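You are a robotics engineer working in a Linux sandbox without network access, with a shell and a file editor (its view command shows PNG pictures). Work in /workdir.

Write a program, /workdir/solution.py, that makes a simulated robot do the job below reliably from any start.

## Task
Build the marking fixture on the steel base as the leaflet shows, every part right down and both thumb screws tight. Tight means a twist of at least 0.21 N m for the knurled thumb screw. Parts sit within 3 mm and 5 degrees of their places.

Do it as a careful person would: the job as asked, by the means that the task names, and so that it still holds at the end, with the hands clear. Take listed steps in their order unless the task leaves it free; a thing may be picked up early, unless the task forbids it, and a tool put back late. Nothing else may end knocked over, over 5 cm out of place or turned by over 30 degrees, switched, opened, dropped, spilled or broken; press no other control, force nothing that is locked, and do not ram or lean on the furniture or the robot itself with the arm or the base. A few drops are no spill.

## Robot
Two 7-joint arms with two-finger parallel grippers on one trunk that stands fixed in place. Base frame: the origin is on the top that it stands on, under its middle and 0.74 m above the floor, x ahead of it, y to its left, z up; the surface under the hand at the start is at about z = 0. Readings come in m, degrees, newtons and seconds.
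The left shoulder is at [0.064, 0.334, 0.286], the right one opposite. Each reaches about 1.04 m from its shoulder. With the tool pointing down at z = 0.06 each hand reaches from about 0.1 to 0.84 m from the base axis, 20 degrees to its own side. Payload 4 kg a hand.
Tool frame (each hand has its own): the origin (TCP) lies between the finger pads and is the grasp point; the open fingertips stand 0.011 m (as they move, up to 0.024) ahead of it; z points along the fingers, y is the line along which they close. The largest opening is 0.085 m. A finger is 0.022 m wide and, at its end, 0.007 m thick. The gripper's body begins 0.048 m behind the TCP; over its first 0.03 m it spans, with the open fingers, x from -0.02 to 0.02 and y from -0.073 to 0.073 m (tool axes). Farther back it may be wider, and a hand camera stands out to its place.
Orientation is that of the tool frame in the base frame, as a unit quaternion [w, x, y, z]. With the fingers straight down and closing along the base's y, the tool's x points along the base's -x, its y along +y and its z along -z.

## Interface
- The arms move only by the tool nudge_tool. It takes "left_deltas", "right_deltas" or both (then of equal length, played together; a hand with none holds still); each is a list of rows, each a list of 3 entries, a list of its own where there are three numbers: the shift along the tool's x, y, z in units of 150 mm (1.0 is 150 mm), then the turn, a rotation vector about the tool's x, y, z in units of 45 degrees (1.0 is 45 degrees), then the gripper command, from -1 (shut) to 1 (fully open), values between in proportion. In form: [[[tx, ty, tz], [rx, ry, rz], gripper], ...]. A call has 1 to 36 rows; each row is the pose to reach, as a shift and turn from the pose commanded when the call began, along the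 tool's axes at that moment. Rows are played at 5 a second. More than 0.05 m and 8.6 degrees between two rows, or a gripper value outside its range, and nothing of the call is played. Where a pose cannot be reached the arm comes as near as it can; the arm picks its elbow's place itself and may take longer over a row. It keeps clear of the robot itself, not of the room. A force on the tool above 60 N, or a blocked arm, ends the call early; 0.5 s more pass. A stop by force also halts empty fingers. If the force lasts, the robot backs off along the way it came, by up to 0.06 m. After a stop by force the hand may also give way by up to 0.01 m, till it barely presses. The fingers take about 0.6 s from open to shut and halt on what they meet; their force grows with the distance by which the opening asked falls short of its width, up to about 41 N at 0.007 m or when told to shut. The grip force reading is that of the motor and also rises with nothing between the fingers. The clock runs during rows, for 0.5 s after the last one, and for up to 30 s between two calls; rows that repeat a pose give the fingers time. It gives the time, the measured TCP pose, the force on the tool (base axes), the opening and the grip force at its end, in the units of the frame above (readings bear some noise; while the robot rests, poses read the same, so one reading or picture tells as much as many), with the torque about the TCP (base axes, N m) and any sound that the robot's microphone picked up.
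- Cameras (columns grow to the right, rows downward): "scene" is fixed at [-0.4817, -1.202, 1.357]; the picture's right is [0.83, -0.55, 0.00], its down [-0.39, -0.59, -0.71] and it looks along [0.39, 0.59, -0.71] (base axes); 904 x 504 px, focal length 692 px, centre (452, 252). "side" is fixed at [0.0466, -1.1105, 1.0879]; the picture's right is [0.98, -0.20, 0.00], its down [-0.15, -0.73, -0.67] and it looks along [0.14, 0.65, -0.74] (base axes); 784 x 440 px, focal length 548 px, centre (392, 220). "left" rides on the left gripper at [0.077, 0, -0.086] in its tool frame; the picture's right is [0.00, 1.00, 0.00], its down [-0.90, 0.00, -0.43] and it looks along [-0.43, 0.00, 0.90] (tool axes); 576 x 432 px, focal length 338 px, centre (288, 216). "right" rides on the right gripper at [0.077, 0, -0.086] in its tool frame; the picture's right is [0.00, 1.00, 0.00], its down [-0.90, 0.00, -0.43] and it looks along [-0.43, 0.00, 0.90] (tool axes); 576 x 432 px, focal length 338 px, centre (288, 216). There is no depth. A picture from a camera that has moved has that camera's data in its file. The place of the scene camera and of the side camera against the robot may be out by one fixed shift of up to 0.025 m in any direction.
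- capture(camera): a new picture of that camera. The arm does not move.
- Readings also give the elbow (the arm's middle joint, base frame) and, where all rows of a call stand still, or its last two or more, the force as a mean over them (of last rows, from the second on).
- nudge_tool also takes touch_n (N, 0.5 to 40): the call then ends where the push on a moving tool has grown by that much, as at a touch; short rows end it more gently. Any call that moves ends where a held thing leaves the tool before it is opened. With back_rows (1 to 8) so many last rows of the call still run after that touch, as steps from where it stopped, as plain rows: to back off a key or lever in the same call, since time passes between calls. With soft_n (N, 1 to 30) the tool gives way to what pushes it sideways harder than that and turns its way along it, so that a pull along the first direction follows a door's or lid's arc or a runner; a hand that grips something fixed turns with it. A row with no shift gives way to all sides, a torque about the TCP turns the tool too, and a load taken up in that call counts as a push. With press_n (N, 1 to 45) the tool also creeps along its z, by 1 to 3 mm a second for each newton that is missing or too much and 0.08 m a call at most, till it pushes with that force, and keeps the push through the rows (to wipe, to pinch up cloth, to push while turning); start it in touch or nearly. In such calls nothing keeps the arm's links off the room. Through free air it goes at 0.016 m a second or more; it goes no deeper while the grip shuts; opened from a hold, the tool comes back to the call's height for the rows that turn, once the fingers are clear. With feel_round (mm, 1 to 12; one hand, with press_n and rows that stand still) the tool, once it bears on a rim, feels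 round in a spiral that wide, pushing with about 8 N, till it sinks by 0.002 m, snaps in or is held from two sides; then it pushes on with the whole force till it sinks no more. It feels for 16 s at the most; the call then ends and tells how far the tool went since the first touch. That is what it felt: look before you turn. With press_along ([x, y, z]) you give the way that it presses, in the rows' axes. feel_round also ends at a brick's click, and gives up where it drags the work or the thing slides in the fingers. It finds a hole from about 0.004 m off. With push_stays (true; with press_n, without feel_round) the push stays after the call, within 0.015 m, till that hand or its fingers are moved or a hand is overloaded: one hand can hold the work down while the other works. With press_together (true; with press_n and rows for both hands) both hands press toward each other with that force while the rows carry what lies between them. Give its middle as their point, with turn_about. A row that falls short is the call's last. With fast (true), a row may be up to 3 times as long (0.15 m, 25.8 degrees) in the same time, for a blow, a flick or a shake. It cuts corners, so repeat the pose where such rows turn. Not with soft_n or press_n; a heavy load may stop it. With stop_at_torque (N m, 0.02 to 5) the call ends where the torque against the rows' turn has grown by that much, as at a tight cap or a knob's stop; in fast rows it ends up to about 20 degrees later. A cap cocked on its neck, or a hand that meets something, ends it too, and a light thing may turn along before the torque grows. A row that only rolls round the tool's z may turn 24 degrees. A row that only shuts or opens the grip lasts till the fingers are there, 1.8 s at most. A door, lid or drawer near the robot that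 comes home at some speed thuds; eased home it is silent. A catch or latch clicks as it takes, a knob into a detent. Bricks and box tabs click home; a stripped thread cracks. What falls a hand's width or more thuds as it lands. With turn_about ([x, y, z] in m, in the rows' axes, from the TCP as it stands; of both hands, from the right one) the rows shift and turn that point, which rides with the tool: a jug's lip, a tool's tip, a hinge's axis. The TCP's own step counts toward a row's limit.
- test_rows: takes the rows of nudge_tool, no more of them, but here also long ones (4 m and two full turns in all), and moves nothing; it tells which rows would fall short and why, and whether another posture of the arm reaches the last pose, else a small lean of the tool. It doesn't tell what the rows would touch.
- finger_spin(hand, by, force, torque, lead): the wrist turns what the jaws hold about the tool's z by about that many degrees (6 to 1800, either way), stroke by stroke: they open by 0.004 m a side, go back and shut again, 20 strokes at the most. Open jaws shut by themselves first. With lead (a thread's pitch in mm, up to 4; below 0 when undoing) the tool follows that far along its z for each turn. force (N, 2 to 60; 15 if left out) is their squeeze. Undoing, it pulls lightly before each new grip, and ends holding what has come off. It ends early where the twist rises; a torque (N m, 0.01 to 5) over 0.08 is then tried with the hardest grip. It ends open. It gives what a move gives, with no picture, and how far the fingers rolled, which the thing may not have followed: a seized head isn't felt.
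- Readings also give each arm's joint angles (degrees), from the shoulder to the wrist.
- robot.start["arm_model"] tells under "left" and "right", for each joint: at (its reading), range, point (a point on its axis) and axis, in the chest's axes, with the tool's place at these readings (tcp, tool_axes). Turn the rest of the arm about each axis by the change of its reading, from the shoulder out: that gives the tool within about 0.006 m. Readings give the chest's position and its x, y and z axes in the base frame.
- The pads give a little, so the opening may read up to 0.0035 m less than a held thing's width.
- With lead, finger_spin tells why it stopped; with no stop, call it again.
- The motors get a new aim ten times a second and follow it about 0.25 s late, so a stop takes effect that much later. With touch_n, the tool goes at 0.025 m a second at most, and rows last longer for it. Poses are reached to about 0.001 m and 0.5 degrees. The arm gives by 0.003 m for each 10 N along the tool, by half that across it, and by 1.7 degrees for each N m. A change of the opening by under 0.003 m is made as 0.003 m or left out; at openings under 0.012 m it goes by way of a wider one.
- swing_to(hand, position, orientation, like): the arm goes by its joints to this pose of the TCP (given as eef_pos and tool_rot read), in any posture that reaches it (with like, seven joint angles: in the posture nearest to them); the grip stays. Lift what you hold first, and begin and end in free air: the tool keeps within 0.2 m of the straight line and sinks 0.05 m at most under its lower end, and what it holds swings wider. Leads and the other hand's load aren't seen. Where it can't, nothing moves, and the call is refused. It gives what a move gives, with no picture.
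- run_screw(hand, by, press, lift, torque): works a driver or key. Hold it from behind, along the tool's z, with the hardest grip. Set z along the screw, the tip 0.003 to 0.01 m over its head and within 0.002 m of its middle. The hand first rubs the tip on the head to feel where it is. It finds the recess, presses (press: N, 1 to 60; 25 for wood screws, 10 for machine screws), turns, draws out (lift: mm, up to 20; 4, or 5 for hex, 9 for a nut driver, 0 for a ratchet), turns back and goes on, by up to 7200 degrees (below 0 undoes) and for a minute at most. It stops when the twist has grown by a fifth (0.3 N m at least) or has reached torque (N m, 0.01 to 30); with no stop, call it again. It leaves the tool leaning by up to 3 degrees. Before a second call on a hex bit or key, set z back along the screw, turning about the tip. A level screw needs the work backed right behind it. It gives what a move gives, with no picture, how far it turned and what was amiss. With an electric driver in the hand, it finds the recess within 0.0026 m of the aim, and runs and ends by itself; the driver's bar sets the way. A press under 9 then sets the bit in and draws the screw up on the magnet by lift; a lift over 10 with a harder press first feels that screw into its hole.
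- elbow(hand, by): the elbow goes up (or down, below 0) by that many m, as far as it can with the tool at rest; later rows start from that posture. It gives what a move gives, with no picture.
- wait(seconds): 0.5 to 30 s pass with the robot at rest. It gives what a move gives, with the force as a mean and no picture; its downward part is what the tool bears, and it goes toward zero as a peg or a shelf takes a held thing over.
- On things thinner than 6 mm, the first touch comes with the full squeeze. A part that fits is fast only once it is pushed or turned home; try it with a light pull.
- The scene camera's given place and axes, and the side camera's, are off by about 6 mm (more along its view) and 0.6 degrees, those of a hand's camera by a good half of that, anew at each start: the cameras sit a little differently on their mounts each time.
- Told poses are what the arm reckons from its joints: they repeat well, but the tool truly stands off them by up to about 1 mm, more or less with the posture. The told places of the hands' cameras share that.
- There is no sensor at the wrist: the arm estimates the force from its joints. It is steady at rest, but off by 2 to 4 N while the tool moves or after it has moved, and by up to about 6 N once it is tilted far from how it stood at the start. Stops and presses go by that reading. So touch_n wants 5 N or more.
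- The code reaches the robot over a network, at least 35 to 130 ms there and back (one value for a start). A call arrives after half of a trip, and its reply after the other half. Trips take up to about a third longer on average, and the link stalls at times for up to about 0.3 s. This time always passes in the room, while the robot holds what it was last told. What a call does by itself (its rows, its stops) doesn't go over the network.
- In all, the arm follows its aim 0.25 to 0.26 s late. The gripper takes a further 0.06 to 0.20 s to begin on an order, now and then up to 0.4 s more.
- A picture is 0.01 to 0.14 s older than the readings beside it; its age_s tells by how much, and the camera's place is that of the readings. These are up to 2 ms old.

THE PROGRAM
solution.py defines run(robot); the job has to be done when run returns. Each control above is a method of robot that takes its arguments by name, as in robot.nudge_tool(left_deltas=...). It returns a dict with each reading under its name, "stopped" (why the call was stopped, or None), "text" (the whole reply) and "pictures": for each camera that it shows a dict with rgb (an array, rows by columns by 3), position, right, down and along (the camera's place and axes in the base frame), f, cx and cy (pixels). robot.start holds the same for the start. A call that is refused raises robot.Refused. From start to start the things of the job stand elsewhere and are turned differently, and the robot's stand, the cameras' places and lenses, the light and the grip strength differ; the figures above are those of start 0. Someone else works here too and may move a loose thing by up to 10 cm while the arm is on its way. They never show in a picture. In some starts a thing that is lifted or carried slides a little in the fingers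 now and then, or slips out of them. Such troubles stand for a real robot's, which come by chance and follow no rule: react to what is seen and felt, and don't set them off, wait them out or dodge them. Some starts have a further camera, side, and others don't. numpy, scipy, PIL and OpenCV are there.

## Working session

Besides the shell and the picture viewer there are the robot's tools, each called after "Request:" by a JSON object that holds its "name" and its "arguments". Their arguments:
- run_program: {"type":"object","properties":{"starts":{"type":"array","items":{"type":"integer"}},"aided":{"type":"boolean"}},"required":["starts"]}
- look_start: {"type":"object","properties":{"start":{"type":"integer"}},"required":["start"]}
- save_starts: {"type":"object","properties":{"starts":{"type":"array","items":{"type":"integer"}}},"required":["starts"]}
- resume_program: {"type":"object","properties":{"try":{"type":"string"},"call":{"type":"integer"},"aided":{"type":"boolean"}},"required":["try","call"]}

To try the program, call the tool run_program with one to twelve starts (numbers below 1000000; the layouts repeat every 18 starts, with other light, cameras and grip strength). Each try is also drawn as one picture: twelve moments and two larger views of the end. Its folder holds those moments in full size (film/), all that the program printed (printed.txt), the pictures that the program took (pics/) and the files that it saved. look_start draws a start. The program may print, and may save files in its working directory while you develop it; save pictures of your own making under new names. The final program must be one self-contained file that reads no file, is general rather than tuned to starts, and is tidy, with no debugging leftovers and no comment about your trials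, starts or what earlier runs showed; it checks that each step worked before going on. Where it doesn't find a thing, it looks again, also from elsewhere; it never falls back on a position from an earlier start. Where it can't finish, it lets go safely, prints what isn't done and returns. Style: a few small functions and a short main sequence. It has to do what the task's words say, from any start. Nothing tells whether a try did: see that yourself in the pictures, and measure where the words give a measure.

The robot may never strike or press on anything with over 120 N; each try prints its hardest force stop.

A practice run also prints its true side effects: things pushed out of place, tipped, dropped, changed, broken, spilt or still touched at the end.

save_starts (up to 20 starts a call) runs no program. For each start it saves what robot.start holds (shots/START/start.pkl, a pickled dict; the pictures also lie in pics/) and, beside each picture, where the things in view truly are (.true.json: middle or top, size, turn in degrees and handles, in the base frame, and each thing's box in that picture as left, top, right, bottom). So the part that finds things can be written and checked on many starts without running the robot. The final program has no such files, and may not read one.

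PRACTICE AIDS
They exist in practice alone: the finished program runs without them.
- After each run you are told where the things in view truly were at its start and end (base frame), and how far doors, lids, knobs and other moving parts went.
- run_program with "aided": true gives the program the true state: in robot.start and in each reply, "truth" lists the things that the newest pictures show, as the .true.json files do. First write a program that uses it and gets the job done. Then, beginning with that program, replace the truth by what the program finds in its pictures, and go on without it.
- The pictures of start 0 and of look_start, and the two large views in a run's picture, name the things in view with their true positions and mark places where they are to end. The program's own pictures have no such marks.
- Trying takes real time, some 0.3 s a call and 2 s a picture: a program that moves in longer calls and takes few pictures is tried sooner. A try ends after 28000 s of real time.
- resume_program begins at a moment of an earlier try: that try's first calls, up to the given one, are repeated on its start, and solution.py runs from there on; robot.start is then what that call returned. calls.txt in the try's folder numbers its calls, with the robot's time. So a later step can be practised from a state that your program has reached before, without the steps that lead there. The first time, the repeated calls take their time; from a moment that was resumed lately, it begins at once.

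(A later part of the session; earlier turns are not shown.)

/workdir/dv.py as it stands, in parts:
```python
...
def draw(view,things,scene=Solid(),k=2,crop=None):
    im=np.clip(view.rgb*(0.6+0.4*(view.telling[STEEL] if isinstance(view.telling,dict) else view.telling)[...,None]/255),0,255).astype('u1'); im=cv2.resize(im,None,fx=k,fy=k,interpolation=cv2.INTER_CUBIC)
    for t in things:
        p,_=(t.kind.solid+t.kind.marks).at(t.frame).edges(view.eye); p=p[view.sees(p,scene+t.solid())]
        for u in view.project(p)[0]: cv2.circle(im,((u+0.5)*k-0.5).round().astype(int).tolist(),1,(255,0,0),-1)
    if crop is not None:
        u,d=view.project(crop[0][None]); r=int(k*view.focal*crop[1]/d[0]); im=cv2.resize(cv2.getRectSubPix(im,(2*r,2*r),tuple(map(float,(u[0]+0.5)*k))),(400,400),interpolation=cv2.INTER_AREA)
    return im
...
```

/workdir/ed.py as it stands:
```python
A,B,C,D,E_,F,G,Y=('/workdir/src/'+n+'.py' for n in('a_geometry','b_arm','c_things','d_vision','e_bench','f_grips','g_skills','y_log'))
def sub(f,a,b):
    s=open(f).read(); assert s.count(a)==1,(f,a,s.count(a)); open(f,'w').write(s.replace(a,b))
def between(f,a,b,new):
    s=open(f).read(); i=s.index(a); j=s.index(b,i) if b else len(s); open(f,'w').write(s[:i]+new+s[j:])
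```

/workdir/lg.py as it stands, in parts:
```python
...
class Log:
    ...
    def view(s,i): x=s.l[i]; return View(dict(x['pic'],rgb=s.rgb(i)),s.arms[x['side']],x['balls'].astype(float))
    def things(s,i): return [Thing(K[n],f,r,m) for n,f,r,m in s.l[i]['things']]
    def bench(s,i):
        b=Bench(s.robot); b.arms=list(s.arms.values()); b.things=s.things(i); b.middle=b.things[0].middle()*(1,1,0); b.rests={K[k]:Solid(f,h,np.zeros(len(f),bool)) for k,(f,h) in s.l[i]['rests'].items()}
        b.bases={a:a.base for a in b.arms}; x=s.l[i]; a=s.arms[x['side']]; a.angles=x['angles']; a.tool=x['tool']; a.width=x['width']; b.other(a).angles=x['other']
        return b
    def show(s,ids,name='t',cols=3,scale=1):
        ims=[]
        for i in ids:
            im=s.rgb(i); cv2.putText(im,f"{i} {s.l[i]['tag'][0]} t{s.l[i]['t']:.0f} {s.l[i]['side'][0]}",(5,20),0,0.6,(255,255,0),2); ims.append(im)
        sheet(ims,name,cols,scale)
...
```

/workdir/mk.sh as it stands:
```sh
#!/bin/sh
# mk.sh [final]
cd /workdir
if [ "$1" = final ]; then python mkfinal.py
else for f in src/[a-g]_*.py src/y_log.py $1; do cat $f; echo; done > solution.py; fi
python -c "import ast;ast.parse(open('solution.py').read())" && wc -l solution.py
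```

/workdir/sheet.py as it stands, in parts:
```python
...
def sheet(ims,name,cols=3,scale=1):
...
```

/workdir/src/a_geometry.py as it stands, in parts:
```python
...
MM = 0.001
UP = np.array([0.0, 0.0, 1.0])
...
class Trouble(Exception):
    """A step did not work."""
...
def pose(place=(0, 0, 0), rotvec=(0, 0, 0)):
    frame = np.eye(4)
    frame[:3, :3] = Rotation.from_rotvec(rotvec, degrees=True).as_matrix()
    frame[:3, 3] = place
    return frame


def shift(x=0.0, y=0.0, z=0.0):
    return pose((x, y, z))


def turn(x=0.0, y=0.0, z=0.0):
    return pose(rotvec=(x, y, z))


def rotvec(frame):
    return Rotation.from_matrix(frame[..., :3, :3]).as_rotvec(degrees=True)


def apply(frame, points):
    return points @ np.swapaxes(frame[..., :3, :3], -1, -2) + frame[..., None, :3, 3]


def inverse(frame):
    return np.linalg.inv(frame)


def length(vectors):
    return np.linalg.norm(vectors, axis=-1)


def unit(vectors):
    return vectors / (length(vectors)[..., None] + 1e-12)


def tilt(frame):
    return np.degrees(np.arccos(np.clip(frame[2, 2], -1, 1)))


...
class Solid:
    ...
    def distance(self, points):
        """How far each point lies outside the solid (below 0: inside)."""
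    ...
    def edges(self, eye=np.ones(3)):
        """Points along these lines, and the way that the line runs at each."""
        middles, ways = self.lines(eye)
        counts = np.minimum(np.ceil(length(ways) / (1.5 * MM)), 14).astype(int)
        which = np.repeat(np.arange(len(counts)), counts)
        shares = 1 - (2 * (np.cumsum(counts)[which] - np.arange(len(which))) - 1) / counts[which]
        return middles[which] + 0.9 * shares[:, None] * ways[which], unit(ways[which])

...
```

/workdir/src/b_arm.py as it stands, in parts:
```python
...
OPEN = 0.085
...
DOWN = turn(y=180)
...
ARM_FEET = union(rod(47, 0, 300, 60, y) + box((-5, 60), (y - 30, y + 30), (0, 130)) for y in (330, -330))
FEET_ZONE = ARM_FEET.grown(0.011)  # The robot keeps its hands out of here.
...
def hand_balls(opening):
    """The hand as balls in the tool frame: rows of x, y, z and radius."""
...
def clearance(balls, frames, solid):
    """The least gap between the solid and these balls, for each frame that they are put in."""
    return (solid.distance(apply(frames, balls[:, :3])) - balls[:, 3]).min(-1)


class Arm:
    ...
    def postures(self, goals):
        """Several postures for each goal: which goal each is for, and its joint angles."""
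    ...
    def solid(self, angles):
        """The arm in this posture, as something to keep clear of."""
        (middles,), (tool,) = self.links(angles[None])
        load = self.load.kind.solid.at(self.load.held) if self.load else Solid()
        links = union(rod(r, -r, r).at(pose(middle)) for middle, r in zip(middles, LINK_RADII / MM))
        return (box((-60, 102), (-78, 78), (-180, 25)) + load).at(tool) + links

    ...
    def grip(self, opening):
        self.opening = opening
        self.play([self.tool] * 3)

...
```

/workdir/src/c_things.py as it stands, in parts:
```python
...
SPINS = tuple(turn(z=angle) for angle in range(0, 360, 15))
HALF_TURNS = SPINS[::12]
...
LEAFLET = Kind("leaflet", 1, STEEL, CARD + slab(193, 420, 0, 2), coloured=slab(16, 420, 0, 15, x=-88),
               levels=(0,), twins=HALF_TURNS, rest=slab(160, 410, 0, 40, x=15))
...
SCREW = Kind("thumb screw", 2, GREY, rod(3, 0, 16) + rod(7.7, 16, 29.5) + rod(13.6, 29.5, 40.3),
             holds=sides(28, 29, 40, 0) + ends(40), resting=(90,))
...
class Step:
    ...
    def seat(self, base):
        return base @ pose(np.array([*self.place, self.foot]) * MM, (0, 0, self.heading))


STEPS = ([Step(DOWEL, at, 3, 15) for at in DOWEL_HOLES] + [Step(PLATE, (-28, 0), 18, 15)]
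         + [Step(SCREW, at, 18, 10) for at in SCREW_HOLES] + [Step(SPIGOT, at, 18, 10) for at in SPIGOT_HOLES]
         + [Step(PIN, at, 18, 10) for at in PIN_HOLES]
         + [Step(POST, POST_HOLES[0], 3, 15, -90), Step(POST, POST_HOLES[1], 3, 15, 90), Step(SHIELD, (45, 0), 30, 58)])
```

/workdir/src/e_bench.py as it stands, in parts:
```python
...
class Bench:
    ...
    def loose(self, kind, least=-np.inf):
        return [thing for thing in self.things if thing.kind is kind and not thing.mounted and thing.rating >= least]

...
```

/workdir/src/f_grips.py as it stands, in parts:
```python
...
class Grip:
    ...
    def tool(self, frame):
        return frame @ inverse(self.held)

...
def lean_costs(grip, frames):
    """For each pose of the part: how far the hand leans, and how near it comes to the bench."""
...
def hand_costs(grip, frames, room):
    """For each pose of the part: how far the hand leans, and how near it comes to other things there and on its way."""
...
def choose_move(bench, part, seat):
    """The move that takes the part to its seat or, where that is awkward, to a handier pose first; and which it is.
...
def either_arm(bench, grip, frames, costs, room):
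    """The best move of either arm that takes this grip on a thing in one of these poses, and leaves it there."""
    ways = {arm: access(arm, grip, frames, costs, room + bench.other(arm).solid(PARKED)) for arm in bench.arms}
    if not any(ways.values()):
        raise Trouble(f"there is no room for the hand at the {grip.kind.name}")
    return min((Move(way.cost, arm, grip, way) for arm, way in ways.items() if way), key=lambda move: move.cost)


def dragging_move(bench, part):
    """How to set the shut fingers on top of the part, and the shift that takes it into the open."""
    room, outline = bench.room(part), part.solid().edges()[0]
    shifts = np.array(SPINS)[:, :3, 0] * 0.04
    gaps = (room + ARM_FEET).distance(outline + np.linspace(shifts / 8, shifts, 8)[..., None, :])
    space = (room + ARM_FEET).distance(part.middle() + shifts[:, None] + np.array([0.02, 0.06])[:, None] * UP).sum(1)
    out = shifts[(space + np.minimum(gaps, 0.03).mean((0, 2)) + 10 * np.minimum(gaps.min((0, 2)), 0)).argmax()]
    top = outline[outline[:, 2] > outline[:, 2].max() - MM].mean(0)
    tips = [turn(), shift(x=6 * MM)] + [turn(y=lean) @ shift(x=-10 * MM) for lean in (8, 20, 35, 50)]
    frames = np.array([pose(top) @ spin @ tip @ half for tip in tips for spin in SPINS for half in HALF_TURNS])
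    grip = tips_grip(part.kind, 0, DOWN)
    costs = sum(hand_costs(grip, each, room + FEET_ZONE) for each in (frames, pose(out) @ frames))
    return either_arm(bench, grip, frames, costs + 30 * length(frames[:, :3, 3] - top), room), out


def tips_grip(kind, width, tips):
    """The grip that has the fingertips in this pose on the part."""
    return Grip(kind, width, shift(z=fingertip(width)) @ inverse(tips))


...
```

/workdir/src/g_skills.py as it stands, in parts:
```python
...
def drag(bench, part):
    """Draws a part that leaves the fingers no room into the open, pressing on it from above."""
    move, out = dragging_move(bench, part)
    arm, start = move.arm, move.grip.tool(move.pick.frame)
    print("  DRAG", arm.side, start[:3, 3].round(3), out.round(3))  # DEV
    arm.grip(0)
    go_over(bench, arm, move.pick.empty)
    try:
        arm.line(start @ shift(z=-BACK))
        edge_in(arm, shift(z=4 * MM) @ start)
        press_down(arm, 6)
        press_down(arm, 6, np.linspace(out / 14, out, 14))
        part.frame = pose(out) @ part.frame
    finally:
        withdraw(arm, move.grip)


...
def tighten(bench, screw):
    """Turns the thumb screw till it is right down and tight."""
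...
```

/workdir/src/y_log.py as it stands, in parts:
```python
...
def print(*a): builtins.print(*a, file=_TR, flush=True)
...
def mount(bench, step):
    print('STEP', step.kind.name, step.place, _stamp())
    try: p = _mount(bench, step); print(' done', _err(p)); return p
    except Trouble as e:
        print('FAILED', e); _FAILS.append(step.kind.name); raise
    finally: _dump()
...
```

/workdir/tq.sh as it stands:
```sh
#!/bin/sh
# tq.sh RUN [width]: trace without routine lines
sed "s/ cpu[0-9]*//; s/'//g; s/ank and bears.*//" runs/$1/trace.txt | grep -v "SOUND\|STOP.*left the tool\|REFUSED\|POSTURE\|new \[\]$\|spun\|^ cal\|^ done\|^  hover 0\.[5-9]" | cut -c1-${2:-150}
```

```bash
cd /workdir && ./tq.sh 056_start145 | sed -n '1,200p' | tail -40
```

```text
 update [t1310 v91] 3 new [screw [ 125 -337   20] t180 h173 r0.86]
 part screw [ 125 -337   20] t180 h173 r0.86 
thumb screw: there is no room for the hand at the thumb screw
 update [t1346 v94] 3 new [screw [ 125 -338   20] t180 h-175 r0.84]
 part screw [ 125 -338   20] t180 h-175 r0.84 
thumb screw: there is no room for the hand at the thumb screw
 update [t1387 v97] 3 new [screw [ 125 -337   20] t180 h-178 r0.80]
 part screw [ 125 -337   20] t180 h-178 r0.80 
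thumb screw: there is no room for the hand at the thumb screw
 update [t1422 v100] 3 new [screw [ 125 -337   20] t180 h174 r0.82]
 part screw [ 125 -337   20] t180 h174 r0.82 
thumb screw: there is no room for the hand at the thumb screw
 update [t1480 v103] 3 new [screw [ 125 -337   20] t180 h-171 r0.80]
 part screw [ 125 -337   20] t180 h-171 r0.80 
thumb screw: there is no room for the hand at the thumb screw
 update [t1516 v106] 3 new [screw [ 125 -338   20] t180 h175 r0.80]
 part screw [ 125 -338   20] t180 h175 r0.80 
thumb screw: there is no room for the hand at the thumb screw
 update [t1553 v109] 3 new [screw [ 125 -338   20] t180 h-176 r0.84]
 part screw [ 125 -338   20] t180 h-176 r0.84 
thumb screw: there is no room for the hand at the thumb screw
 update [t1589 v112] 3 new [screw [ 124 -337   20] t180 h-178 r0.83]
 part screw [ 124 -337   20] t180 h-178 r0.83 
thumb screw: there is no room for the hand at the thumb screw
 update [t1625 v115] 3 new [screw [ 125 -337   20] t180 h174 r0.83]
 part screw [ 125 -337   20] t180 h174 r0.83 
thumb screw: there is no room for the hand at the thumb screw
 update [t1660 v118] 3 new [screw [ 125 -338   20] t180 h177 r0.81]
 part screw [ 125 -338   20] t180 h177 r0.81 
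thumb screw: there is no room for the hand at the thumb screw
 update [t1694 v121] 3 new [screw [ 125 -338   20] t180 h180 r0.80]
 part screw [ 125 -338   20] t180 h180 r0.80 
thumb screw: there is no room for the hand at the thumb screw
 update [t1730 v124] 3 new [screw [ 125 -338   20] t180 h176 r0.82]
 part screw [ 125 -338   20] t180 h176 r0.82 
thumb screw: there is no room for the hand at the thumb screw
FAILED the thumb screw could not be seated
Stopped: the thumb screw could not be seated. Not done: thumb screw, spigot, spigot, spigot, brass pin, brass pin, brass pin, grooved post, grooved po
LINES Counter({"left joints allow a turn about the tools z of: [., -.]": 49, "right joints allow a turn about the tools z of: [., -.]": 39, fingers ro
END [t1744 v124]
```

```bash
cd /workdir && grep -h "DRAG" -A4 runs/0[3-5]*/trace.txt | cut -c1-170 | head -90
```

```text
  DRAG right [ 0.308 -0.228  0.058] [0.04 0.   0.  ]
 update [t2530 v166 cpu235] 3 new ['shield [ 443 -260   17] t82 h123 r0.81']
 part shield [ 443 -260   17] t82 h123 r0.81 err [ 0.5 -0.8  0.3] true t97 y126.0
  PASS right 1.25 [-60.  42.   7.]
  hover 0.79 [ 0.1  0.2 -0.1]
--
  DRAG right [0.275 0.178 0.034] [ 0.035 -0.02   0.   ]
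 update [t567 v47 cpu107] 3 new ['plate [305 162   5] t0 h75 r1.03'] doubt ['post [192 348  53] t6 h154 r0.09']
 part plate [305 162   5] t0 h75 r1.03 err [-2.   0.3  0.1] true t0 y-15.0
  DRAG left [0.305 0.162 0.034] [-0.04  0.    0.  ]
 update [t608 v50 cpu116] 3 new ['plate [288 163   5] t0 h76 r1.01'] doubt ['post [192 348  53] t6 h154 r0.11']
 part plate [288 163   5] t0 h76 r1.01 err [-1.9 -0.   0.4] true t0 y-14.0
  DRAG left [0.288 0.163 0.034] [ 0.039 -0.01   0.   ]
 update [t659 v53 cpu126] 3 new ['plate [312 157   5] t0 h77 r1.01'] doubt ['post [192 348  53] t6 h154 r0.10']
 part plate [312 157   5] t0 h77 r1.01 err [-1.7  0.7  0.2] true t0 y-13.0
  DRAG left [0.312 0.157 0.034] [-0.039  0.01   0.   ]
 update [t707 v56 cpu135] 3 new ['plate [285 164   6] t0 h77 r1.01'] doubt ['post [192 348  53] t6 h154 r0.12']
 part plate [285 164   6] t0 h77 r1.01 err [-2.1  0.5  0.7] true t0 y-14.0
  DRAG left [0.285 0.164 0.035] [-0.04  0.    0.  ]
 update [t752 v59 cpu145] 3 new ['plate [261 165   6] t0 h79 r0.84'] doubt ['post [192 348  53] t6 h154 r0.29']
 part plate [261 165   6] t0 h79 r0.84 err [-1.8  0.3  0.8] true t0 y-12.0
  DRAG right [0.261 0.165 0.035] [ 0.039 -0.01   0.   ]
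 update [t808 v62 cpu158] 3 new ['plate [289 159   5] t0 h79 r1.01', 'screw [199 425  14] t90 h56 r0.55'] doubt ['shield [ 379 -278   47] t0 h-91 r0.51', 'screw [ 400 -34
 part plate [289 159   5] t0 h79 r1.01 err [-1.7  0.3  0.2] true t0 y-12.0
  DRAG left [0.289 0.159 0.034] [-0.04  0.    0.  ]
 update [t864 v65 cpu168] 3 new ['plate [271 161   5] t0 h80 r1.02'] doubt ['post [192 348  53] t6 h154 r0.11', 'screw [199 425  14] t90 h56 r0.04']
 part plate [271 161   5] t0 h80 r1.02 err [-1.5  0.1 -0. ] true t0 y-10.0
  DRAG right [0.271 0.161 0.034] [0.04 0.   0.  ]
 update [t918 v68 cpu179] 3 new ['plate [309 161   5] t0 h78 r1.02', 'screw [683 287  14] t90 h-40 r0.57'] doubt ['screw [199 425  14] t90 h56 r0.06']
 part plate [309 161   5] t0 h78 r1.02 err [-1.9 -0.1  0.5] true t0 y-12.0
  DRAG left [0.309 0.161 0.034] [-0.04  0.    0.  ]
 update [t962 v71 cpu188] 3 new ['shield [ 311 -279   36] t89 h84 r0.60', 'plate [282 162   5] t0 h78 r1.01'] doubt ['post [192 348  53] t6 h154 r0.08']
 part plate [282 162   5] t0 h78 r1.01 err [-1.8  0.8  0. ] true t0 y-12.0
  DRAG left [0.282 0.162 0.034] [-0.04  0.    0.  ]
 update [t1010 v74 cpu200] 3 new ['plate [262 163   6] t0 h80 r0.86'] doubt ['post [192 348  53] t6 h154 r0.04']
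 part plate [262 163   6] t0 h80 r0.86 err [-2.4  0.1  0.8] true t0 y-11.0
  DRAG right [0.262 0.163 0.035] [0.04 0.   0.  ]
 update [t1078 v77 cpu209] 3 new ['plate [300 164   5] t0 h79 r1.02'] doubt ['post [192 348  53] t6 h154 r0.14']
 part plate [300 164   5] t0 h79 r1.02 err [-2. -0.  0.] true t0 y-11.0
  DRAG left [0.3   0.164 0.034] [-0.04  0.    0.  ]
 update [t1118 v80 cpu219] 3 new ['plate [267 164   5] t0 h79 r1.02'] doubt ['post [192 348  53] t6 h154 r0.08']
 part plate [267 164   5] t0 h79 r1.02 err [-1.5  0.2  0.3] true t0 y-11.0
  DRAG right [0.267 0.164 0.034] [ 0.039 -0.01   0.   ]
 update [t1180 v83 cpu230] 3 new ['plate [303 156   6] t0 h80 r1.02', 'screw [285 488  14] t90 h-69 r0.62'] doubt ['screw [683 287  14] t90 h-40 r0.03']
 part plate [303 156   6] t0 h80 r1.02 err [-1.7  0.5  0.8] true t0 y-11.0
  DRAG left [0.303 0.156 0.035] [-0.039  0.01   0.   ]
 update [t1228 v86 cpu242] 3 new ['plate [274 163   6] t0 h80 r1.03'] doubt ['post [192 348  53] t6 h154 r0.01', 'screw [285 488  14] t90 h-69 r0.04']
 part plate [274 163   6] t0 h80 r1.03 err [-2.  -0.   0.6] true t0 y-11.0
  DRAG right [0.274 0.163 0.035] [-0.04  0.    0.  ]
 update [t1290 v89 cpu252] 3 new ['plate [242 165   6] t0 h81 r0.98'] doubt ['post [192 348  53] t6 h154 r0.10', 'screw [285 488  14] t90 h-69 r0.04']
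 part plate [242 165   6] t0 h81 r0.98 err [-1.6  0.7  0.8] true t0 y-10.0
  DRAG right [0.242 0.165 0.035] [ 0.039 -0.01   0.   ]
 update [t1348 v92 cpu262] 3 new ['plate [266 159   6] t0 h82 r1.01'] doubt ['shield [ 311 -279   36] t89 h84 r0.33', 'post [192 348  53] t6 h154 r0.03']
 part plate [266 159   6] t0 h82 r1.01 err [-2.1  0.2  0.8] true t0 y-9.0
  DRAG right [0.266 0.159 0.035] [0.04 0.   0.  ]
 update [t1410 v95 cpu276] 3 new ['plate [292 160   6] t0 h81 r1.01']
 part plate [292 160   6] t0 h81 r1.01 err [-2.2 -0.1  0.8] true t0 y-9.0
  DRAG left [0.292 0.16  0.035] [-0.04  0.    0.  ]
 update [t1472 v98 cpu284] 3 new ['plate [259 160   5] t0 h82 r0.90'] doubt ['post [192 348  53] t6 h154 r-0.11']
 part plate [259 160   5] t0 h82 r0.90 err [-2.1 -0.1  0.3] true t0 y-9.0
  DRAG right [0.259 0.16  0.034] [0.04 0.   0.  ]
FAILED the nest plate could not be seated
Not finished: the nest plate could not be seated
END [t1518 v98 cpu286]
--
  DRAG right [ 0.377 -0.234  0.064] [0.035 0.02  0.   ]
 update [t1401 v111 cpu224] 3 new ['screw [ 355 -402   26] t0 h-39 r0.85']
 part screw [ 355 -402   26] t0 h-39 r0.85 err [-0.9  0.6  1.6] true t0 y-100.0
 move [t1401 v111 cpu224] direct C0.82 right g0.74 c0.00/0.08 lean0/0
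  hover 0.71 [ 0.1  0.5 -0.1]
--
  DRAG left [0.269 0.361 0.038] [0.035 0.02  0.   ]
 update [t2336 v163 cpu242] 3 new ['pin [289 371   6] t90 h156 r0.78']
 part pin [289 371   6] t90 h156 r0.78 err [0.1 1.  0.5] true t90 y-69.0
 move [t2336 v163 cpu247] ASIDE C2.64 left g1.53 c0.38/0.72 lean30/60
  hover 0.67 [ 0.6 -0.2 -0. ]
--
  DRAG left [0.243 0.041 0.072] [ 0.028 -0.028  0.   ]
 update [t996 v19 cpu58] 3 new ['plate [276  38  31] t163 h179 r0.80', 'pin [514 449  18] t39 h-110 r0.67', 'pin [305 484  34] t30 h-80 r0.63'] doubt ['pin [509 449  19] 
 update [t1018 v22 cpu64] 3 new ['plate [276  38  31] t163 h179 r0.89']
 part plate [276  38  31] t163 h179 r0.89 err [-0.9  0.8 -0.2] true t164 y-91.0
  DRAG left [0.25  0.038 0.068] [ 0.02  -0.035  0.   ]
 update [t1073 v25 cpu78] 3 new ['plate [278  34  31] t163 h179 r0.83']
 update [t1094 v28 cpu88] 3 new ['plate [278  34  31] t163 h179 r0.90', 'pin [302 534  14] t57 h-89 r0.65', 'pin [508 437  27] t35 h-117 r0.64'] doubt ['pin [305 484  34]
 part plate [278  34  31] t163 h179 r0.90 err [-1.5  0.1 -0.3] true t164 y-91.0
  DRAG left [0.251 0.034 0.068] [ 0.028 -0.028  0.   ]
 update [t1159 v31 cpu100] 3 new ['plate [286  32  23] t180 h180 r0.84']
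 update [t1177 v34 cpu105] 3 new ['plate [286  31  22] t180 h180 r0.97']
 part plate [286  31  22] t180 h180 r0.97 err [ 6.9 -2.6 -8.8] true t164 y-91.0
  PASS right 0.09 [-15.  -0.  11.]
```

```bash
cd /workdir && grep -n "STEP thumb" -A22 runs/056_start145/trace.txt | cut -c1-150 | head -50; grep -n " 10[0-9][0-9]\.[0-9] s" runs/056_start145/calls.txt | head -30; python - <<'E'
from lg import *
L=Log('056_start145')
for i in range(66,76): print(i,L.l[i]['t'],L.l[i]['side'],L.l[i]['tag'])
L.show([69,70,71],'t',3,0.9)
E
grep -rh "robot itself\|own body\|too near\|keeps clear" runs/*/trace.txt runs/*/printed.txt | sed 's/[0-9]//g' | cut -c1-200 | sort | uniq -c | sort -rn | head
```

```text
34:STEP thumb screw (-28, 135) [t506 v40 cpu88]
35- update [t540 v43 cpu91] 3 new ['screw [ 280 -439   14] t90 h56 r0.88']
36- part screw [ 280 -439   14] t90 h56 r0.88 
37- move [t540 v43 cpu92] direct C1.81 right g0.74 c0.47/0.60 lean45/45
38-  hover 0.87 [-1.7  1.4  0.2]
39-   STOP ['<genexpr>', 'travel'] stopped (right hand): the held thing left the tool; the commanded pose is now the measured one
40-   SOUND ['heard: thud']
41-thumb screw: stopped (right hand): the held thing left the tool; the commanded pose is now the measured one
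42-  LOST at [ 0.261 -0.427  0.129] from [ 0.262 -0.427  0.014] 0.0
43- lead screw [ 298 -452   20] t0 h0 r0.00
44- update [t592 v47 cpu95] 3 new []
45- lead screw [ 122 -338   22] t169 h-152 r0.48
46-   POSTURE [-16.   0.   1. 122.  12.  61. -36.] [  5.  -0.  22. 123.  12.  61. -36.]
47- update [t639 v51 cpu100] 4 new ['screw [ 125 -337   20] t180 h179 r0.84']
48- update [t678 v54 cpu103] 3 new ['screw [ 534 -357   14] t90 h-65 r0.90']
49- part screw [ 534 -357   14] t90 h-65 r0.90 
50- move [t678 v54 cpu105] ASIDE C0.75 right g0.73 c0.01/0.01 lean0/0
51-  hover 0.88 [-0.5 -0.  -0.1]
52- update [t737 v58 cpu108] 3 new ['screw [ 581 -427   14] t90 h179 r0.85']
53- part screw [ 581 -427   14] t90 h179 r0.85 
54- move [t737 v58 cpu109] direct C1.82 right g0.74 c0.48/0.60 lean45/45
55-  hover 0.87 [-0.2  1.7 -0.2]
56-  press {'feel_round': 4} [ 0.7 -0.1 -3.8] [-2.1 -3.4  5.5] 
--
64:STEP thumb screw (-28, -135) [t997 v64 cpu111]
65- update [t1023 v67 cpu115] 3 new ['screw [ 125 -338   20] t180 h178 r0.81']
66- part screw [ 125 -338   20] t180 h178 r0.81 
67-thumb screw: there is no room for the hand at the thumb screw
68- update [t1059 v70 cpu122] 3 new ['screw [ 125 -338   20] t180 h176 r0.84']
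69- part screw [ 125 -338   20] t180 h176 r0.84 
70-thumb screw: there is no room for the hand at the thumb screw
71- update [t1094 v73 cpu129] 3 new ['screw [ 125 -338   20] t180 h174 r0.83']
72- part screw [ 125 -338   20] t180 h174 r0.83 
73-thumb screw: there is no room for the hand at the thumb screw
74- update [t1130 v76 cpu136] 3 new ['screw [ 125 -337   20] t180 h-177 r0.85']
75- part screw [ 125 -337   20] t180 h-177 r0.85 
76-thumb screw: there is no room for the hand at the thumb screw
77- update [t1166 v79 cpu143] 3 new ['screw [ 125 -337   20] t180 h176 r0.82']
78- part screw [ 125 -337   20] t180 h176 r0.82 
79-thumb screw: there is no room for the hand at the thumb screw
80- update [t1202 v82 cpu151] 3 new ['screw [ 125 -337   20] t180 h174 r0.84']
81- part screw [ 125 -337   20] t180 h174 r0.84 
82-thumb screw: there is no room for the hand at the thumb screw
83-   NOWAY [[ 0.193 -0.014 -0.013  0.007]] [  -6.   30.   -1.  114.    5.   81. -142.] [[ 166.  -41.  -97.  142.  -30.   69. -112.]]
84- update [t1237 v85 cpu158] 3 new ['screw [ 125 -338   20] t180 h-176 r0.80']
85- part screw [ 125 -338   20] t180 h-176 r0.80 
86-thumb screw: there is no room for the hand at the thumb screw
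311:311 1001.6 s swing_to
312:312 1010.2 s swing_to
313:313 1011.3 s wait
314:314 1011.4 s capture
315:315 1015.0 s swing_to
316:316 1016.1 s wait
317:317 1016.2 s capture
318:318 1022.0 s swing_to
319:319 1023.1 s wait
320:320 1023.2 s capture
321:321 1037.0 s swing_to
322:322 1045.4 s swing_to
323:323 1046.5 s wait
324:324 1046.6 s capture
325:325 1050.7 s swing_to
326:326 1051.8 s wait
327:327 1051.9 s capture
328:328 1057.6 s swing_to
329:329 1058.7 s wait
330:330 1058.8 s capture
331:331 1072.8 s swing_to
332:332 1081.6 s swing_to
333:333 1082.7 s wait
334:334 1082.8 s capture
335:335 1086.5 s swing_to
336:336 1087.6 s wait
337:337 1087.7 s capture
338:338 1093.4 s swing_to
339:339 1094.5 s wait
340:340 1094.6 s capture
66 1023.1 right ['look', 'close_up', 'examine', 'examine']
67 1046.5 right ['look', 'close_up', 'examine', 'examine']
68 1051.8 right ['look', 'close_up', 'examine', 'examine']
69 1058.7 right ['look', 'close_up', 'examine', 'examine']
70 1082.7 right ['look', 'close_up', 'examine', 'examine']
71 1087.6 right ['look', 'close_up', 'examine', 'examine']
72 1094.5 right ['look', 'close_up', 'examine', 'examine']
73 1118.3 right ['look', 'close_up', 'examine', 'examine']
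74 1123.5 right ['look', 'close_up', 'examine', 'examine']
75 1130.5 right ['look', 'close_up', 'examine', 'examine']
```

```bash
cd /workdir && cat > x20.py <<'E'
def go(b):
    arm=b.arms[1]; foot=np.array([0.06,-0.33,0])
    arm.grip(0)
    for lean,spin in ((50,0),(50,90),(35,0),(65,0)):
        # fingers point toward the foot (-x) and down
        R=turn(y=lean)@DOWN@turn(z=spin)
        start=pose((0.19,-0.33,0.16))@R
        ok=b.go(arm,arm.postures(start[None])[1]); print('go',lean,spin,ok,arm.tool[:3,3])
        if not ok: continue
        for opening in (0,0.04):
            arm.grip(opening)
            goals=[pose((x,-0.33,0.08))@R for x in np.arange(0.18,0.10,-0.003)]
            steps=inverse(arm.tool)@np.array(goals); g=float(np.clip(2*arm.opening/OPEN-1,-1,1))
            rows=[[(s[:3,3]/0.15).tolist(),(rotvec(s)/45).tolist(),g] for s in steps]
            r=b.robot.test_rows(right_deltas=rows); print(opening,r['text'][:900])
            print([round(float(clearance(hand_balls(opening),t,ARM_FEET))*1000) for t in goals])
        arm.grip(0)
E
python mkr.py 056_start145 66 x20.py
```

```text
1803 solution.py
```

View /workdir/v/t.png

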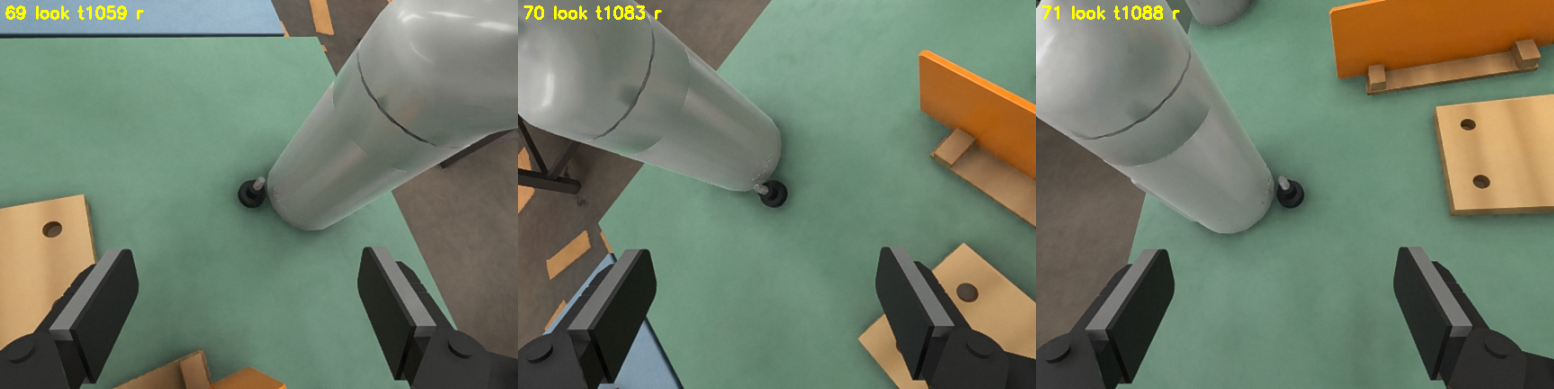

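Request:
{"name": "resume_program", "arguments": {"try": "056_start145", "call": 320}}

```text
start 145: the program ran to its end; ended at 1059 s after 26 calls; force stops 0; side effects: none; picture: runs/057_start145/film.png
truly, at the start (base frame, m): blue nest plate middle [0.387, 0.286, 0.017], turned -7.0 degrees; dowel pin middle [0.371, 0.003, 0.015], turned -62.0 degrees; grooved post middle [0.457, -0.28, 0.046], turned -90.0 degrees; dowel pin middle [0.212, -0.336, 0.015], turned 106.0 degrees; grooved post middle [0.457, -0.34, 0.046], turned 90.0 degrees; round spigot middle [0.647, 0.35, 0.011], turned -97.0 degrees; brass stop pin middle [0.424, 0.116, 0.019], turned 39.0 degrees; round spigot middle [0.345, 0.566, 0.011], turned -120.0 degrees; brass stop pin middle [0.461, 0.08, 0.019], turned 128.0 degrees; round spigot middle [0.192, 0.41, 0.011], turned -142.0 degrees; brass stop pin middle [0.43, 0.359, 0.019], turned -79.0 degrees; orange beam shield middle [0.291, -0.186, 0.049], turned -88.0 degrees; knurled thumb screw middle [0.534, -0.357, 0.014], turned -155.0 degrees; knurled thumb screw middle [0.281, -0.44, 0.014], turned 145.0 degrees; fixture leaflet middle [0.624, -0.02, 0.133], turned -83.0 degrees; plate rest middle [0.387, 0.286, 0.006], turned -97.0 degrees
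truly, at the end (base frame, m): blue nest plate middle [0.264, 0.045, 0.023], turned -90.0 degrees; dowel pin middle [0.25, 0.153, 0.018], turned -119.0 degrees; grooved post middle [0.457, -0.28, 0.046], turned -90.0 degrees; dowel pin middle [0.25, -0.063, 0.018], turned -169.0 degrees; grooved post middle [0.457, -0.34, 0.046], turned 90.0 degrees; round spigot middle [0.647, 0.35, 0.011], turned -97.0 degrees; brass stop pin middle [0.424, 0.116, 0.019], turned 39.0 degrees; round spigot middle [0.345, 0.566, 0.011], turned -120.0 degrees; brass stop pin middle [0.461, 0.08, 0.019], turned 128.0 degrees; round spigot middle [0.192, 0.41, 0.011], turned -142.0 degrees; brass stop pin middle [0.43, 0.359, 0.019], turned -79.0 degrees; orange beam shield middle [0.291, -0.186, 0.049], turned -88.0 degrees; knurled thumb screw middle [0.264, 0.18, 0.032], turned 55.0 degrees; knurled thumb screw middle [0.125, -0.338, 0.02], turned -80.0 degrees; shield rest middle [0.291, -0.186, 0.01], turned -88.0 degrees; screw block middle [0.377, -0.31, 0.008], turned -90.0 degrees
END [t1059 v0 cpu1] [] [] near 1000
```

```bash
cd /workdir && cut -c1-700 runs/057_start145/trace.txt
```

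```text
go 50 0 True [ 0.19 -0.33  0.16]
0 right hand would fall short: row 15, 16, 17, 18, 19, 20, 21, 22, 23, 24, 25, 26, 27 (row 15: the arm would meet the robot's body; short by 0.006 m and 0.0 degrees; no clear posture reaches the last pose from here)
[48, 45, 42, 39, 36, 33, 30, 27, 24, 21, 18, 15, 12, 9, 6, 3, 0, -3, -6, -9, -12, -15, -18, -21, -24, -27, -30]
0.04 right hand would fall short: row 16, 17, 18, 19, 20, 21, 22, 23, 24, 25, 26, 27 (row 16: the arm would meet the robot's body; short by 0.005 m and 0.0 degrees; no clear posture reaches the last pose from here)
[51, 48, 45, 42, 39, 36, 33, 31, 28, 25, 22, 19, 16, 13, 11, 8, 5, 2, -1, -3, -6, -8, -11, -13, -16, -18, -20]
go 50 90 True [ 0.19 -0.33  0.16]
0 right hand would fall short: row 16, 17, 18, 19, 20, 21, 22, 23, 24, 25, 26, 27 (row 16: the arm would meet the robot's body; short by 0.004 m and 0.0 degrees; no clear posture reaches the last pose from here)
[50, 47, 44, 41, 38, 35, 32, 29, 26, 23, 20, 17, 14, 11, 8, 5, 2, -1, -4, -7, -10, -13, -16, -19, -22, -25, -28]
0.04 right hand would fall short: row 12, 13, 14, 15, 16, 17, 18, 19, 20, 21, 22, 23, 24, 25, 26, 27 (row 12: the arm would meet the robot's body; short by 0.005 m and 0.0 degrees; no clear posture reaches the last pose from here)
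[39, 36, 33, 30, 27, 24, 21, 18, 15, 12, 9, 6, 3, 0, -3, -6, -9, -12, -15, -18, -21, -24, -27, -30, -33, -36, -39]
go 35 0 True [ 0.19 -0.33  0.16]
0 right hand would fall short: row 15, 16, 17, 18, 19, 20, 21, 22, 23, 24, 25, 26, 27 (row 15: the arm would meet the robot's body; short by 0.003 m and 0.0 degrees; no clear posture reaches the last pose from here)
[42, 39, 36, 33, 30, 27, 24, 21, 18, 15, 12, 9, 6, 3, 0, -3, -6, -9, -12, -15, -18, -21, -24, -27, -30, -33, -36]
0.04 right hand would fall short: row 15, 16, 17, 18, 19, 20, 21, 22, 23, 24, 25, 26, 27 (row 15: the arm would meet the robot's body; short by 0.003 m and 0.0 degrees; no clear posture reaches the last pose from here)
[42, 39, 36, 33, 30, 27, 24, 21, 18, 15, 12, 9, 6, 3, 0, -3, -6, -9, -12, -15, -18, -21, -24, -27, -30, -33, -36]
go 65 0 True [ 0.19 -0.33  0.16]
0 right hand would fall short: row 14, 15, 16, 17, 18, 19, 20, 21, 22, 23, 24, 25, 26, 27 (row 14: the arm would meet the robot's body; short by 0.004 m and 0.0 degrees; no clear posture reaches the last pose from here)
[47, 44, 41, 38, 35, 32, 29, 26, 23, 20, 17, 14, 11, 8, 5, 2, -1, -4, -7, -10, -13, -16, -19, -22, -25, -28, -31]
0.04 right hand would fall short: row 16, 17, 18, 19, 20, 21, 22, 23, 24, 25, 26, 27 (row 16: the arm would meet the robot's body; short by 0.005 m and 0.0 degrees; no clear posture reaches the last pose from here)
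[50, 47, 44, 42, 39, 36, 33, 30, 27, 24, 21, 18, 16, 13, 10, 7, 4, 2, -1, -4, -6, -9, -12, -14, -16, -19, -21]
LINES Counter({"right joints allow a turn about the tool's z of: [., -.]": 13})
END [t1059 v0 cpu1]
```

```bash
cd /workdir && python - <<'E'
from ed import *
between(F,"def dragging_move(bench, part):","def tips_grip(",'''def sliding_move(bench, part, spot, out):
    """How to set the shut fingertips on this spot, with room to slide them by this shift."""
    tips = [turn(), shift(x=6 * MM)] + [turn(y=lean) @ shift(x=-10 * MM) for lean in (8, 20, 35, 50)]
    frames = np.array([pose(spot) @ spin @ tip @ half for tip in tips for spin in SPINS for half in HALF_TURNS])
    grip, room = tips_grip(part.kind, 0, DOWN), bench.room(part)
    costs = sum(hand_costs(grip, pose(share * out) @ frames, room + FEET_ZONE) for share in (0, 0.5, 1))
    costs[clearance(hand_balls(0), shift(z=4 * MM) @ grip.tool(frames), part.solid()) < MM] = np.inf
    return either_arm(bench, grip, frames, costs + 30 * length(frames[:, :3, 3] - spot), room)


def dragging_move(bench, part):
    """How to set the shut fingers on top of the part or else behind it, and the shift that takes it into the open."""
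    room, outline, middle = bench.room(part) + ARM_FEET, part.solid().edges()[0], part.middle()
    shifts = np.array(SPINS)[:, :3, 0] * 0.04
    gaps = room.distance(outline + np.linspace(shifts / 8, shifts, 8)[..., None, :])
    space = room.distance(middle + shifts[:, None] + np.array([0.02, 0.06])[:, None] * UP).sum(1)
    outs = shifts[np.argsort(-space - np.minimum(gaps, 0.03).mean((0, 2)) - 10 * np.minimum(gaps.min((0, 2)), 0))]
    top, foot = outline[outline[:, 2] > outline[:, 2].max() - MM].mean(0), np.r_[middle[:2], outline[:, 2].min()]
    behind = [foot + way * (((outline - middle) @ way).min() - 0.014) + 4 * MM * UP for way in unit(outs[:14])]
    for spot, out in [(top, outs[0]), *zip(behind, outs)]:
        with contextlib.suppress(Trouble):
            return sliding_move(bench, part, spot, out), out
    raise Trouble(f"there is no room for the hand at the {part.kind.name}")


''')
sub(G,'"""Draws a part that leaves the fingers no room into the open, pressing on it from above."""','"""Slides a part that leaves the fingers no room into the open."""')
E
cat > t_foot2.py <<'E'
from lg import *
L=Log('056_start145'); b=L.bench(69); part=b.loose(SCREW)[0]; print(part.middle(),tilt(part.frame))
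for i in range(4):
    t0=time.time()
    if choose_move(b,part,STEPS[4].seat(b.things[0].frame))[0].arm: print('grip ok',part.middle()); break
    try:
        m,out=dragging_move(b,part); t=m.grip.tool(m.pick.frame); print(m.arm.side,round(m.cost,2),m.pick.frame[:3,3].round(3),'lean',round(180-tilt(t)),out.round(3),m.pick.empty.round(),round(time.time()-t0))
        part.frame=pose(out*0.7)@part.frame
    except Trouble as e: print(e)
E
python t_foot2.py
cat > t_leafshape.py <<'E'
from lg import *
L=Log('056_start81'); b=L.bench(60); leaf=b.loose(LEAFLET)[0]
ims=[draw(L.view(i),[leaf],k=2,crop=(apply(leaf.frame,np.array([[0.03,-0.2,0.05]]))[0],0.15)) for i in (40,41,109,170,48,215)]
sheet([cv2.resize(i,None,fx=1.3,fy=1.3) for i in ims],'t',3,1)
E
python t_leafshape.py
```

```text
[ 0.1245 -0.3378  0.0101] 179.984543525866
there is no room for the hand at the thumb screw
there is no room for the hand at the thumb screw
there is no room for the hand at the thumb screw
there is no room for the hand at the thumb screw
```

View /workdir/v/t.png

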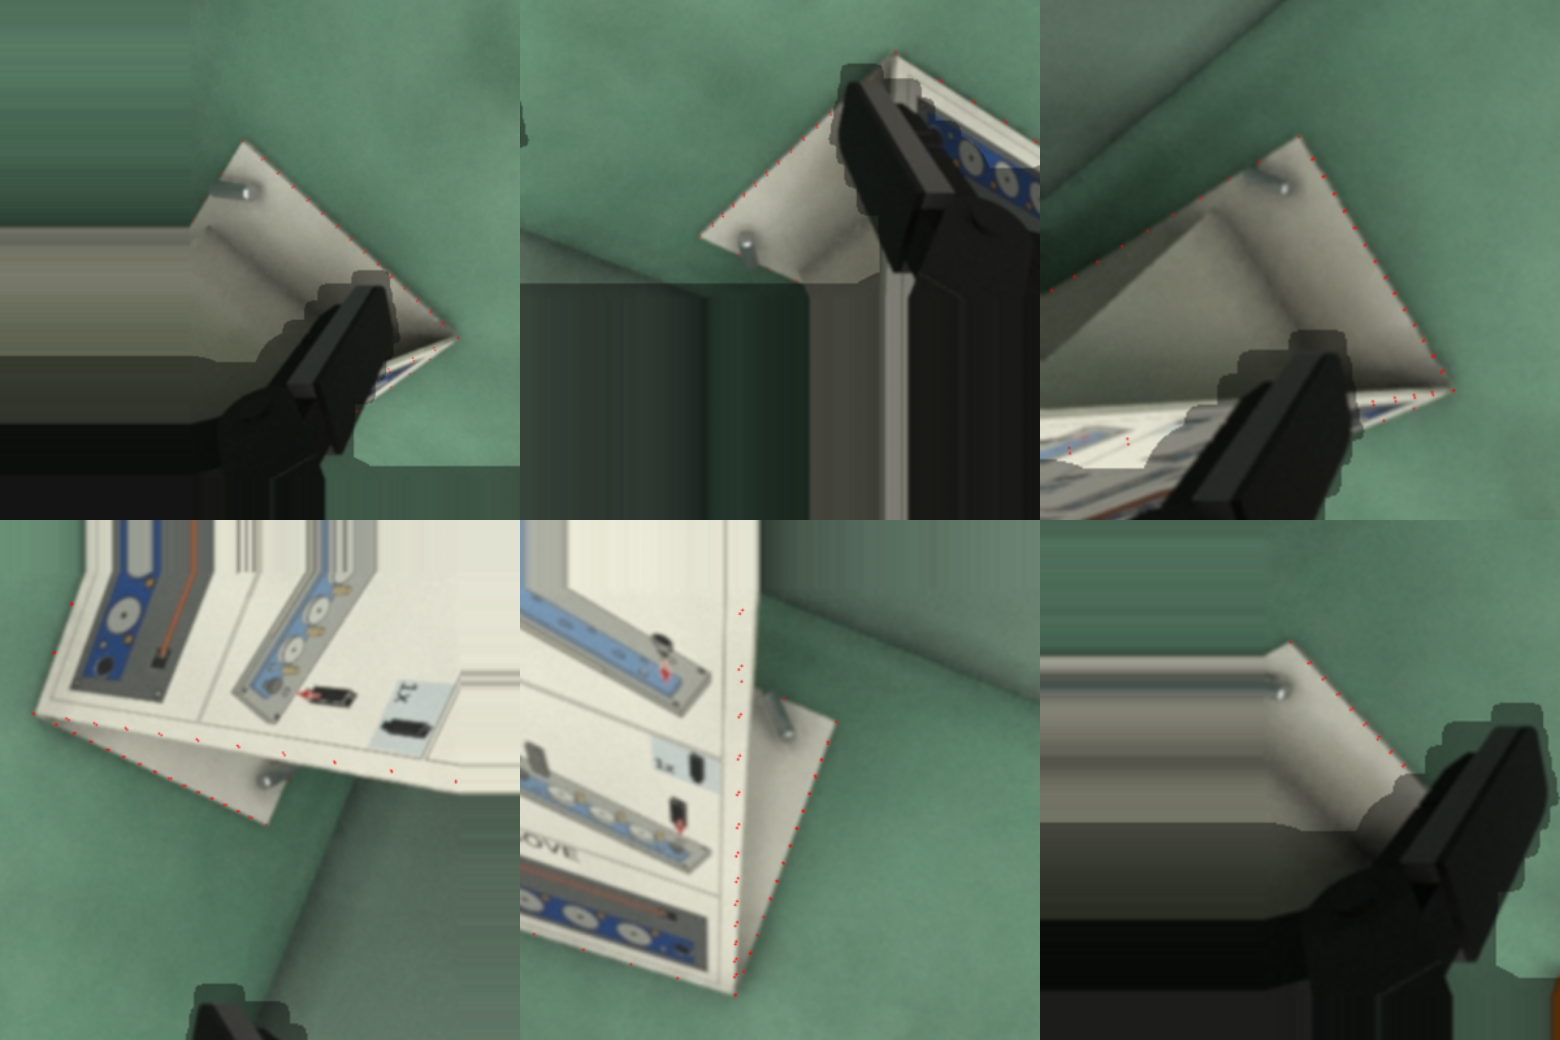

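```bash
cd /workdir && cat > t_foot3.py <<'E'
from lg import *
L=Log('056_start145'); b=L.bench(69); part=b.loose(SCREW)[0]; bench=b
room, outline, middle = bench.room(part) + ARM_FEET, part.solid().edges()[0], part.middle()
foot=np.r_[middle[:2], outline[:, 2].min()]
for ang in range(-105,106,15):
    way=turn(z=ang)[:3,0]; out=way*0.04
    spot=foot + way * (((outline - middle) @ way).min() - 0.014) + 4 * MM * UP
    res=[]
    for lean in (35,50,65):
        tips=[turn(y=lean) @ shift(x=-10 * MM)]
        frames = np.array([pose(spot) @ spin @ tip @ half for tip in tips for spin in SPINS for half in HALF_TURNS])
        grip, rm = tips_grip(part.kind, 0, DOWN), bench.room(part)
        cs=[hand_costs(grip, pose(share * out) @ frames, rm + FEET_ZONE) for share in (0, 0.5, 1)]
        cl=clearance(hand_balls(0), shift(z=4 * MM) @ grip.tool(frames), part.solid())
        res.append(([int(np.isfinite(c).sum()) for c in cs],int(np.isfinite(lean_costs(grip,frames)).sum()),int((cl>MM).sum()),round(clearance(hand_balls(0),grip.tool(frames),ARM_FEET).max()*1000)))
    print(ang,spot.round(3),round(ARM_FEET.distance(spot)*1000),res)
E
python t_foot3.py
```

```text
-105 [ 0.132 -0.311  0.004] 27 [([0, 0, 0], 48, 30, 10), ([1, 0, 0], 24, 26, 14), ([0, 0, 0], 0, 26, 18)]
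-90 [ 0.125 -0.31   0.004] 21 [([0, 0, 0], 48, 30, 3), ([0, 0, 0], 24, 26, 7), ([0, 0, 0], 0, 26, 12)]
-75 [ 0.117 -0.311  0.004] 13 [([0, 0, 0], 48, 30, -4), ([0, 0, 0], 24, 26, 0), ([0, 0, 0], 0, 26, 4)]
-60 [ 0.111 -0.314  0.004] 6 [([0, 0, 0], 48, 30, -11), ([0, 0, 0], 24, 26, -7), ([0, 0, 0], 0, 26, -3)]
-45 [ 0.105 -0.318  0.004] 0 [([0, 0, 0], 48, 30, -16), ([0, 0, 2], 24, 26, -14), ([0, 0, 0], 0, 26, -9)]
-30 [ 0.101 -0.324  0.004] -4 [([0, 0, 0], 48, 30, -19), ([0, 0, 3], 24, 26, -20), ([0, 0, 0], 0, 26, -15)]
-15 [ 0.098 -0.331  0.004] -4 [([0, 0, 0], 48, 30, -22), ([0, 0, 4], 24, 26, -20), ([0, 0, 0], 0, 26, -18)]
0 [ 0.097 -0.338  0.004] -4 [([0, 0, 0], 48, 30, -22), ([0, 0, 4], 24, 26, -20), ([0, 0, 0], 0, 26, -18)]
15 [ 0.098 -0.345  0.004] -4 [([0, 0, 0], 48, 30, -19), ([0, 0, 3], 24, 26, -20), ([0, 0, 0], 0, 26, -15)]
30 [ 0.101 -0.352  0.004] -1 [([0, 0, 0], 48, 30, -16), ([0, 0, 2], 24, 26, -15), ([0, 0, 0], 0, 26, -10)]
45 [ 0.105 -0.357  0.004] 6 [([0, 0, 0], 48, 30, -12), ([0, 0, 0], 24, 26, -8), ([0, 0, 0], 0, 26, -3)]
60 [ 0.111 -0.362  0.004] 13 [([0, 0, 0], 48, 30, -4), ([0, 0, 0], 24, 26, -1), ([0, 0, 0], 0, 26, 4)]
75 [ 0.117 -0.364  0.004] 20 [([0, 0, 0], 48, 30, 3), ([0, 0, 0], 24, 26, 6), ([0, 0, 0], 0, 26, 11)]
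90 [ 0.125 -0.365  0.004] 27 [([0, 0, 0], 48, 30, 9), ([1, 0, 0], 24, 26, 13), ([0, 0, 0], 0, 26, 18)]
105 [ 0.132 -0.364  0.004] 33 [([3, 0, 0], 48, 30, 15), ([8, 0, 0], 24, 26, 19), ([0, 0, 0], 0, 26, 23)]
```

```bash
cd /workdir && python - <<'E'
from ed import *
between(F,"    top, foot = outline[outline[:, 2] > outline","        with contextlib.suppress(Trouble):\n            return sliding_move",'''    slides = [(outline[outline[:, 2] > outline[:, 2].max() - MM].mean(0), outs[0])]
    for out, aside in itertools.product(outs[:14], (0, 0.009, -0.009)):
        behind = unit(out) * (((outline - middle) @ unit(out)).min() - 0.014) + aside * np.cross(UP, unit(out))
        slides.append((np.r_[middle[:2], outline[:, 2].min() + 4 * MM] + behind, out))
    for spot, out in slides:
''')
E
python t_foot2.py; python - <<'E'
from lg import *
L=Log('056_start145'); b=L.bench(69); part=b.loose(SCREW)[0]; bench=b
room, outline, middle = bench.room(part) + ARM_FEET, part.solid().edges()[0], part.middle()
shifts = np.array(SPINS)[:, :3, 0] * 0.04
gaps = room.distance(outline + np.linspace(shifts / 8, shifts, 8)[..., None, :])
space = room.distance(middle + shifts[:, None] + np.array([0.02, 0.06])[:, None] * UP).sum(1)
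print(15*np.argsort(-space - np.minimum(gaps, 0.03).mean((0, 2)) - 10 * np.minimum(gaps.min((0, 2)), 0)))
E
```

```text
[ 0.1245 -0.3378  0.0101] 179.984543525866
right 3.46 [ 0.127 -0.31   0.012] lean 50 [-0.   -0.04  0.  ] [-29.  47. -47. 119.  16.  78. 147.] 4
grip ok [ 0.1245 -0.3658  0.0101]
[  0 345  15 330  30 315  45 300  60 285  75 270  90 255 105 240 120 225 135 210 150 195 165 180]
```

```bash
cd /workdir && cat > x21.py <<'E'
def go(b):
    p=mount(b,STEPS[4]); tighten(b,p); print('OK')
E
python mkr.py 056_start145 66 x21.py
```

```text
1815 solution.py
```

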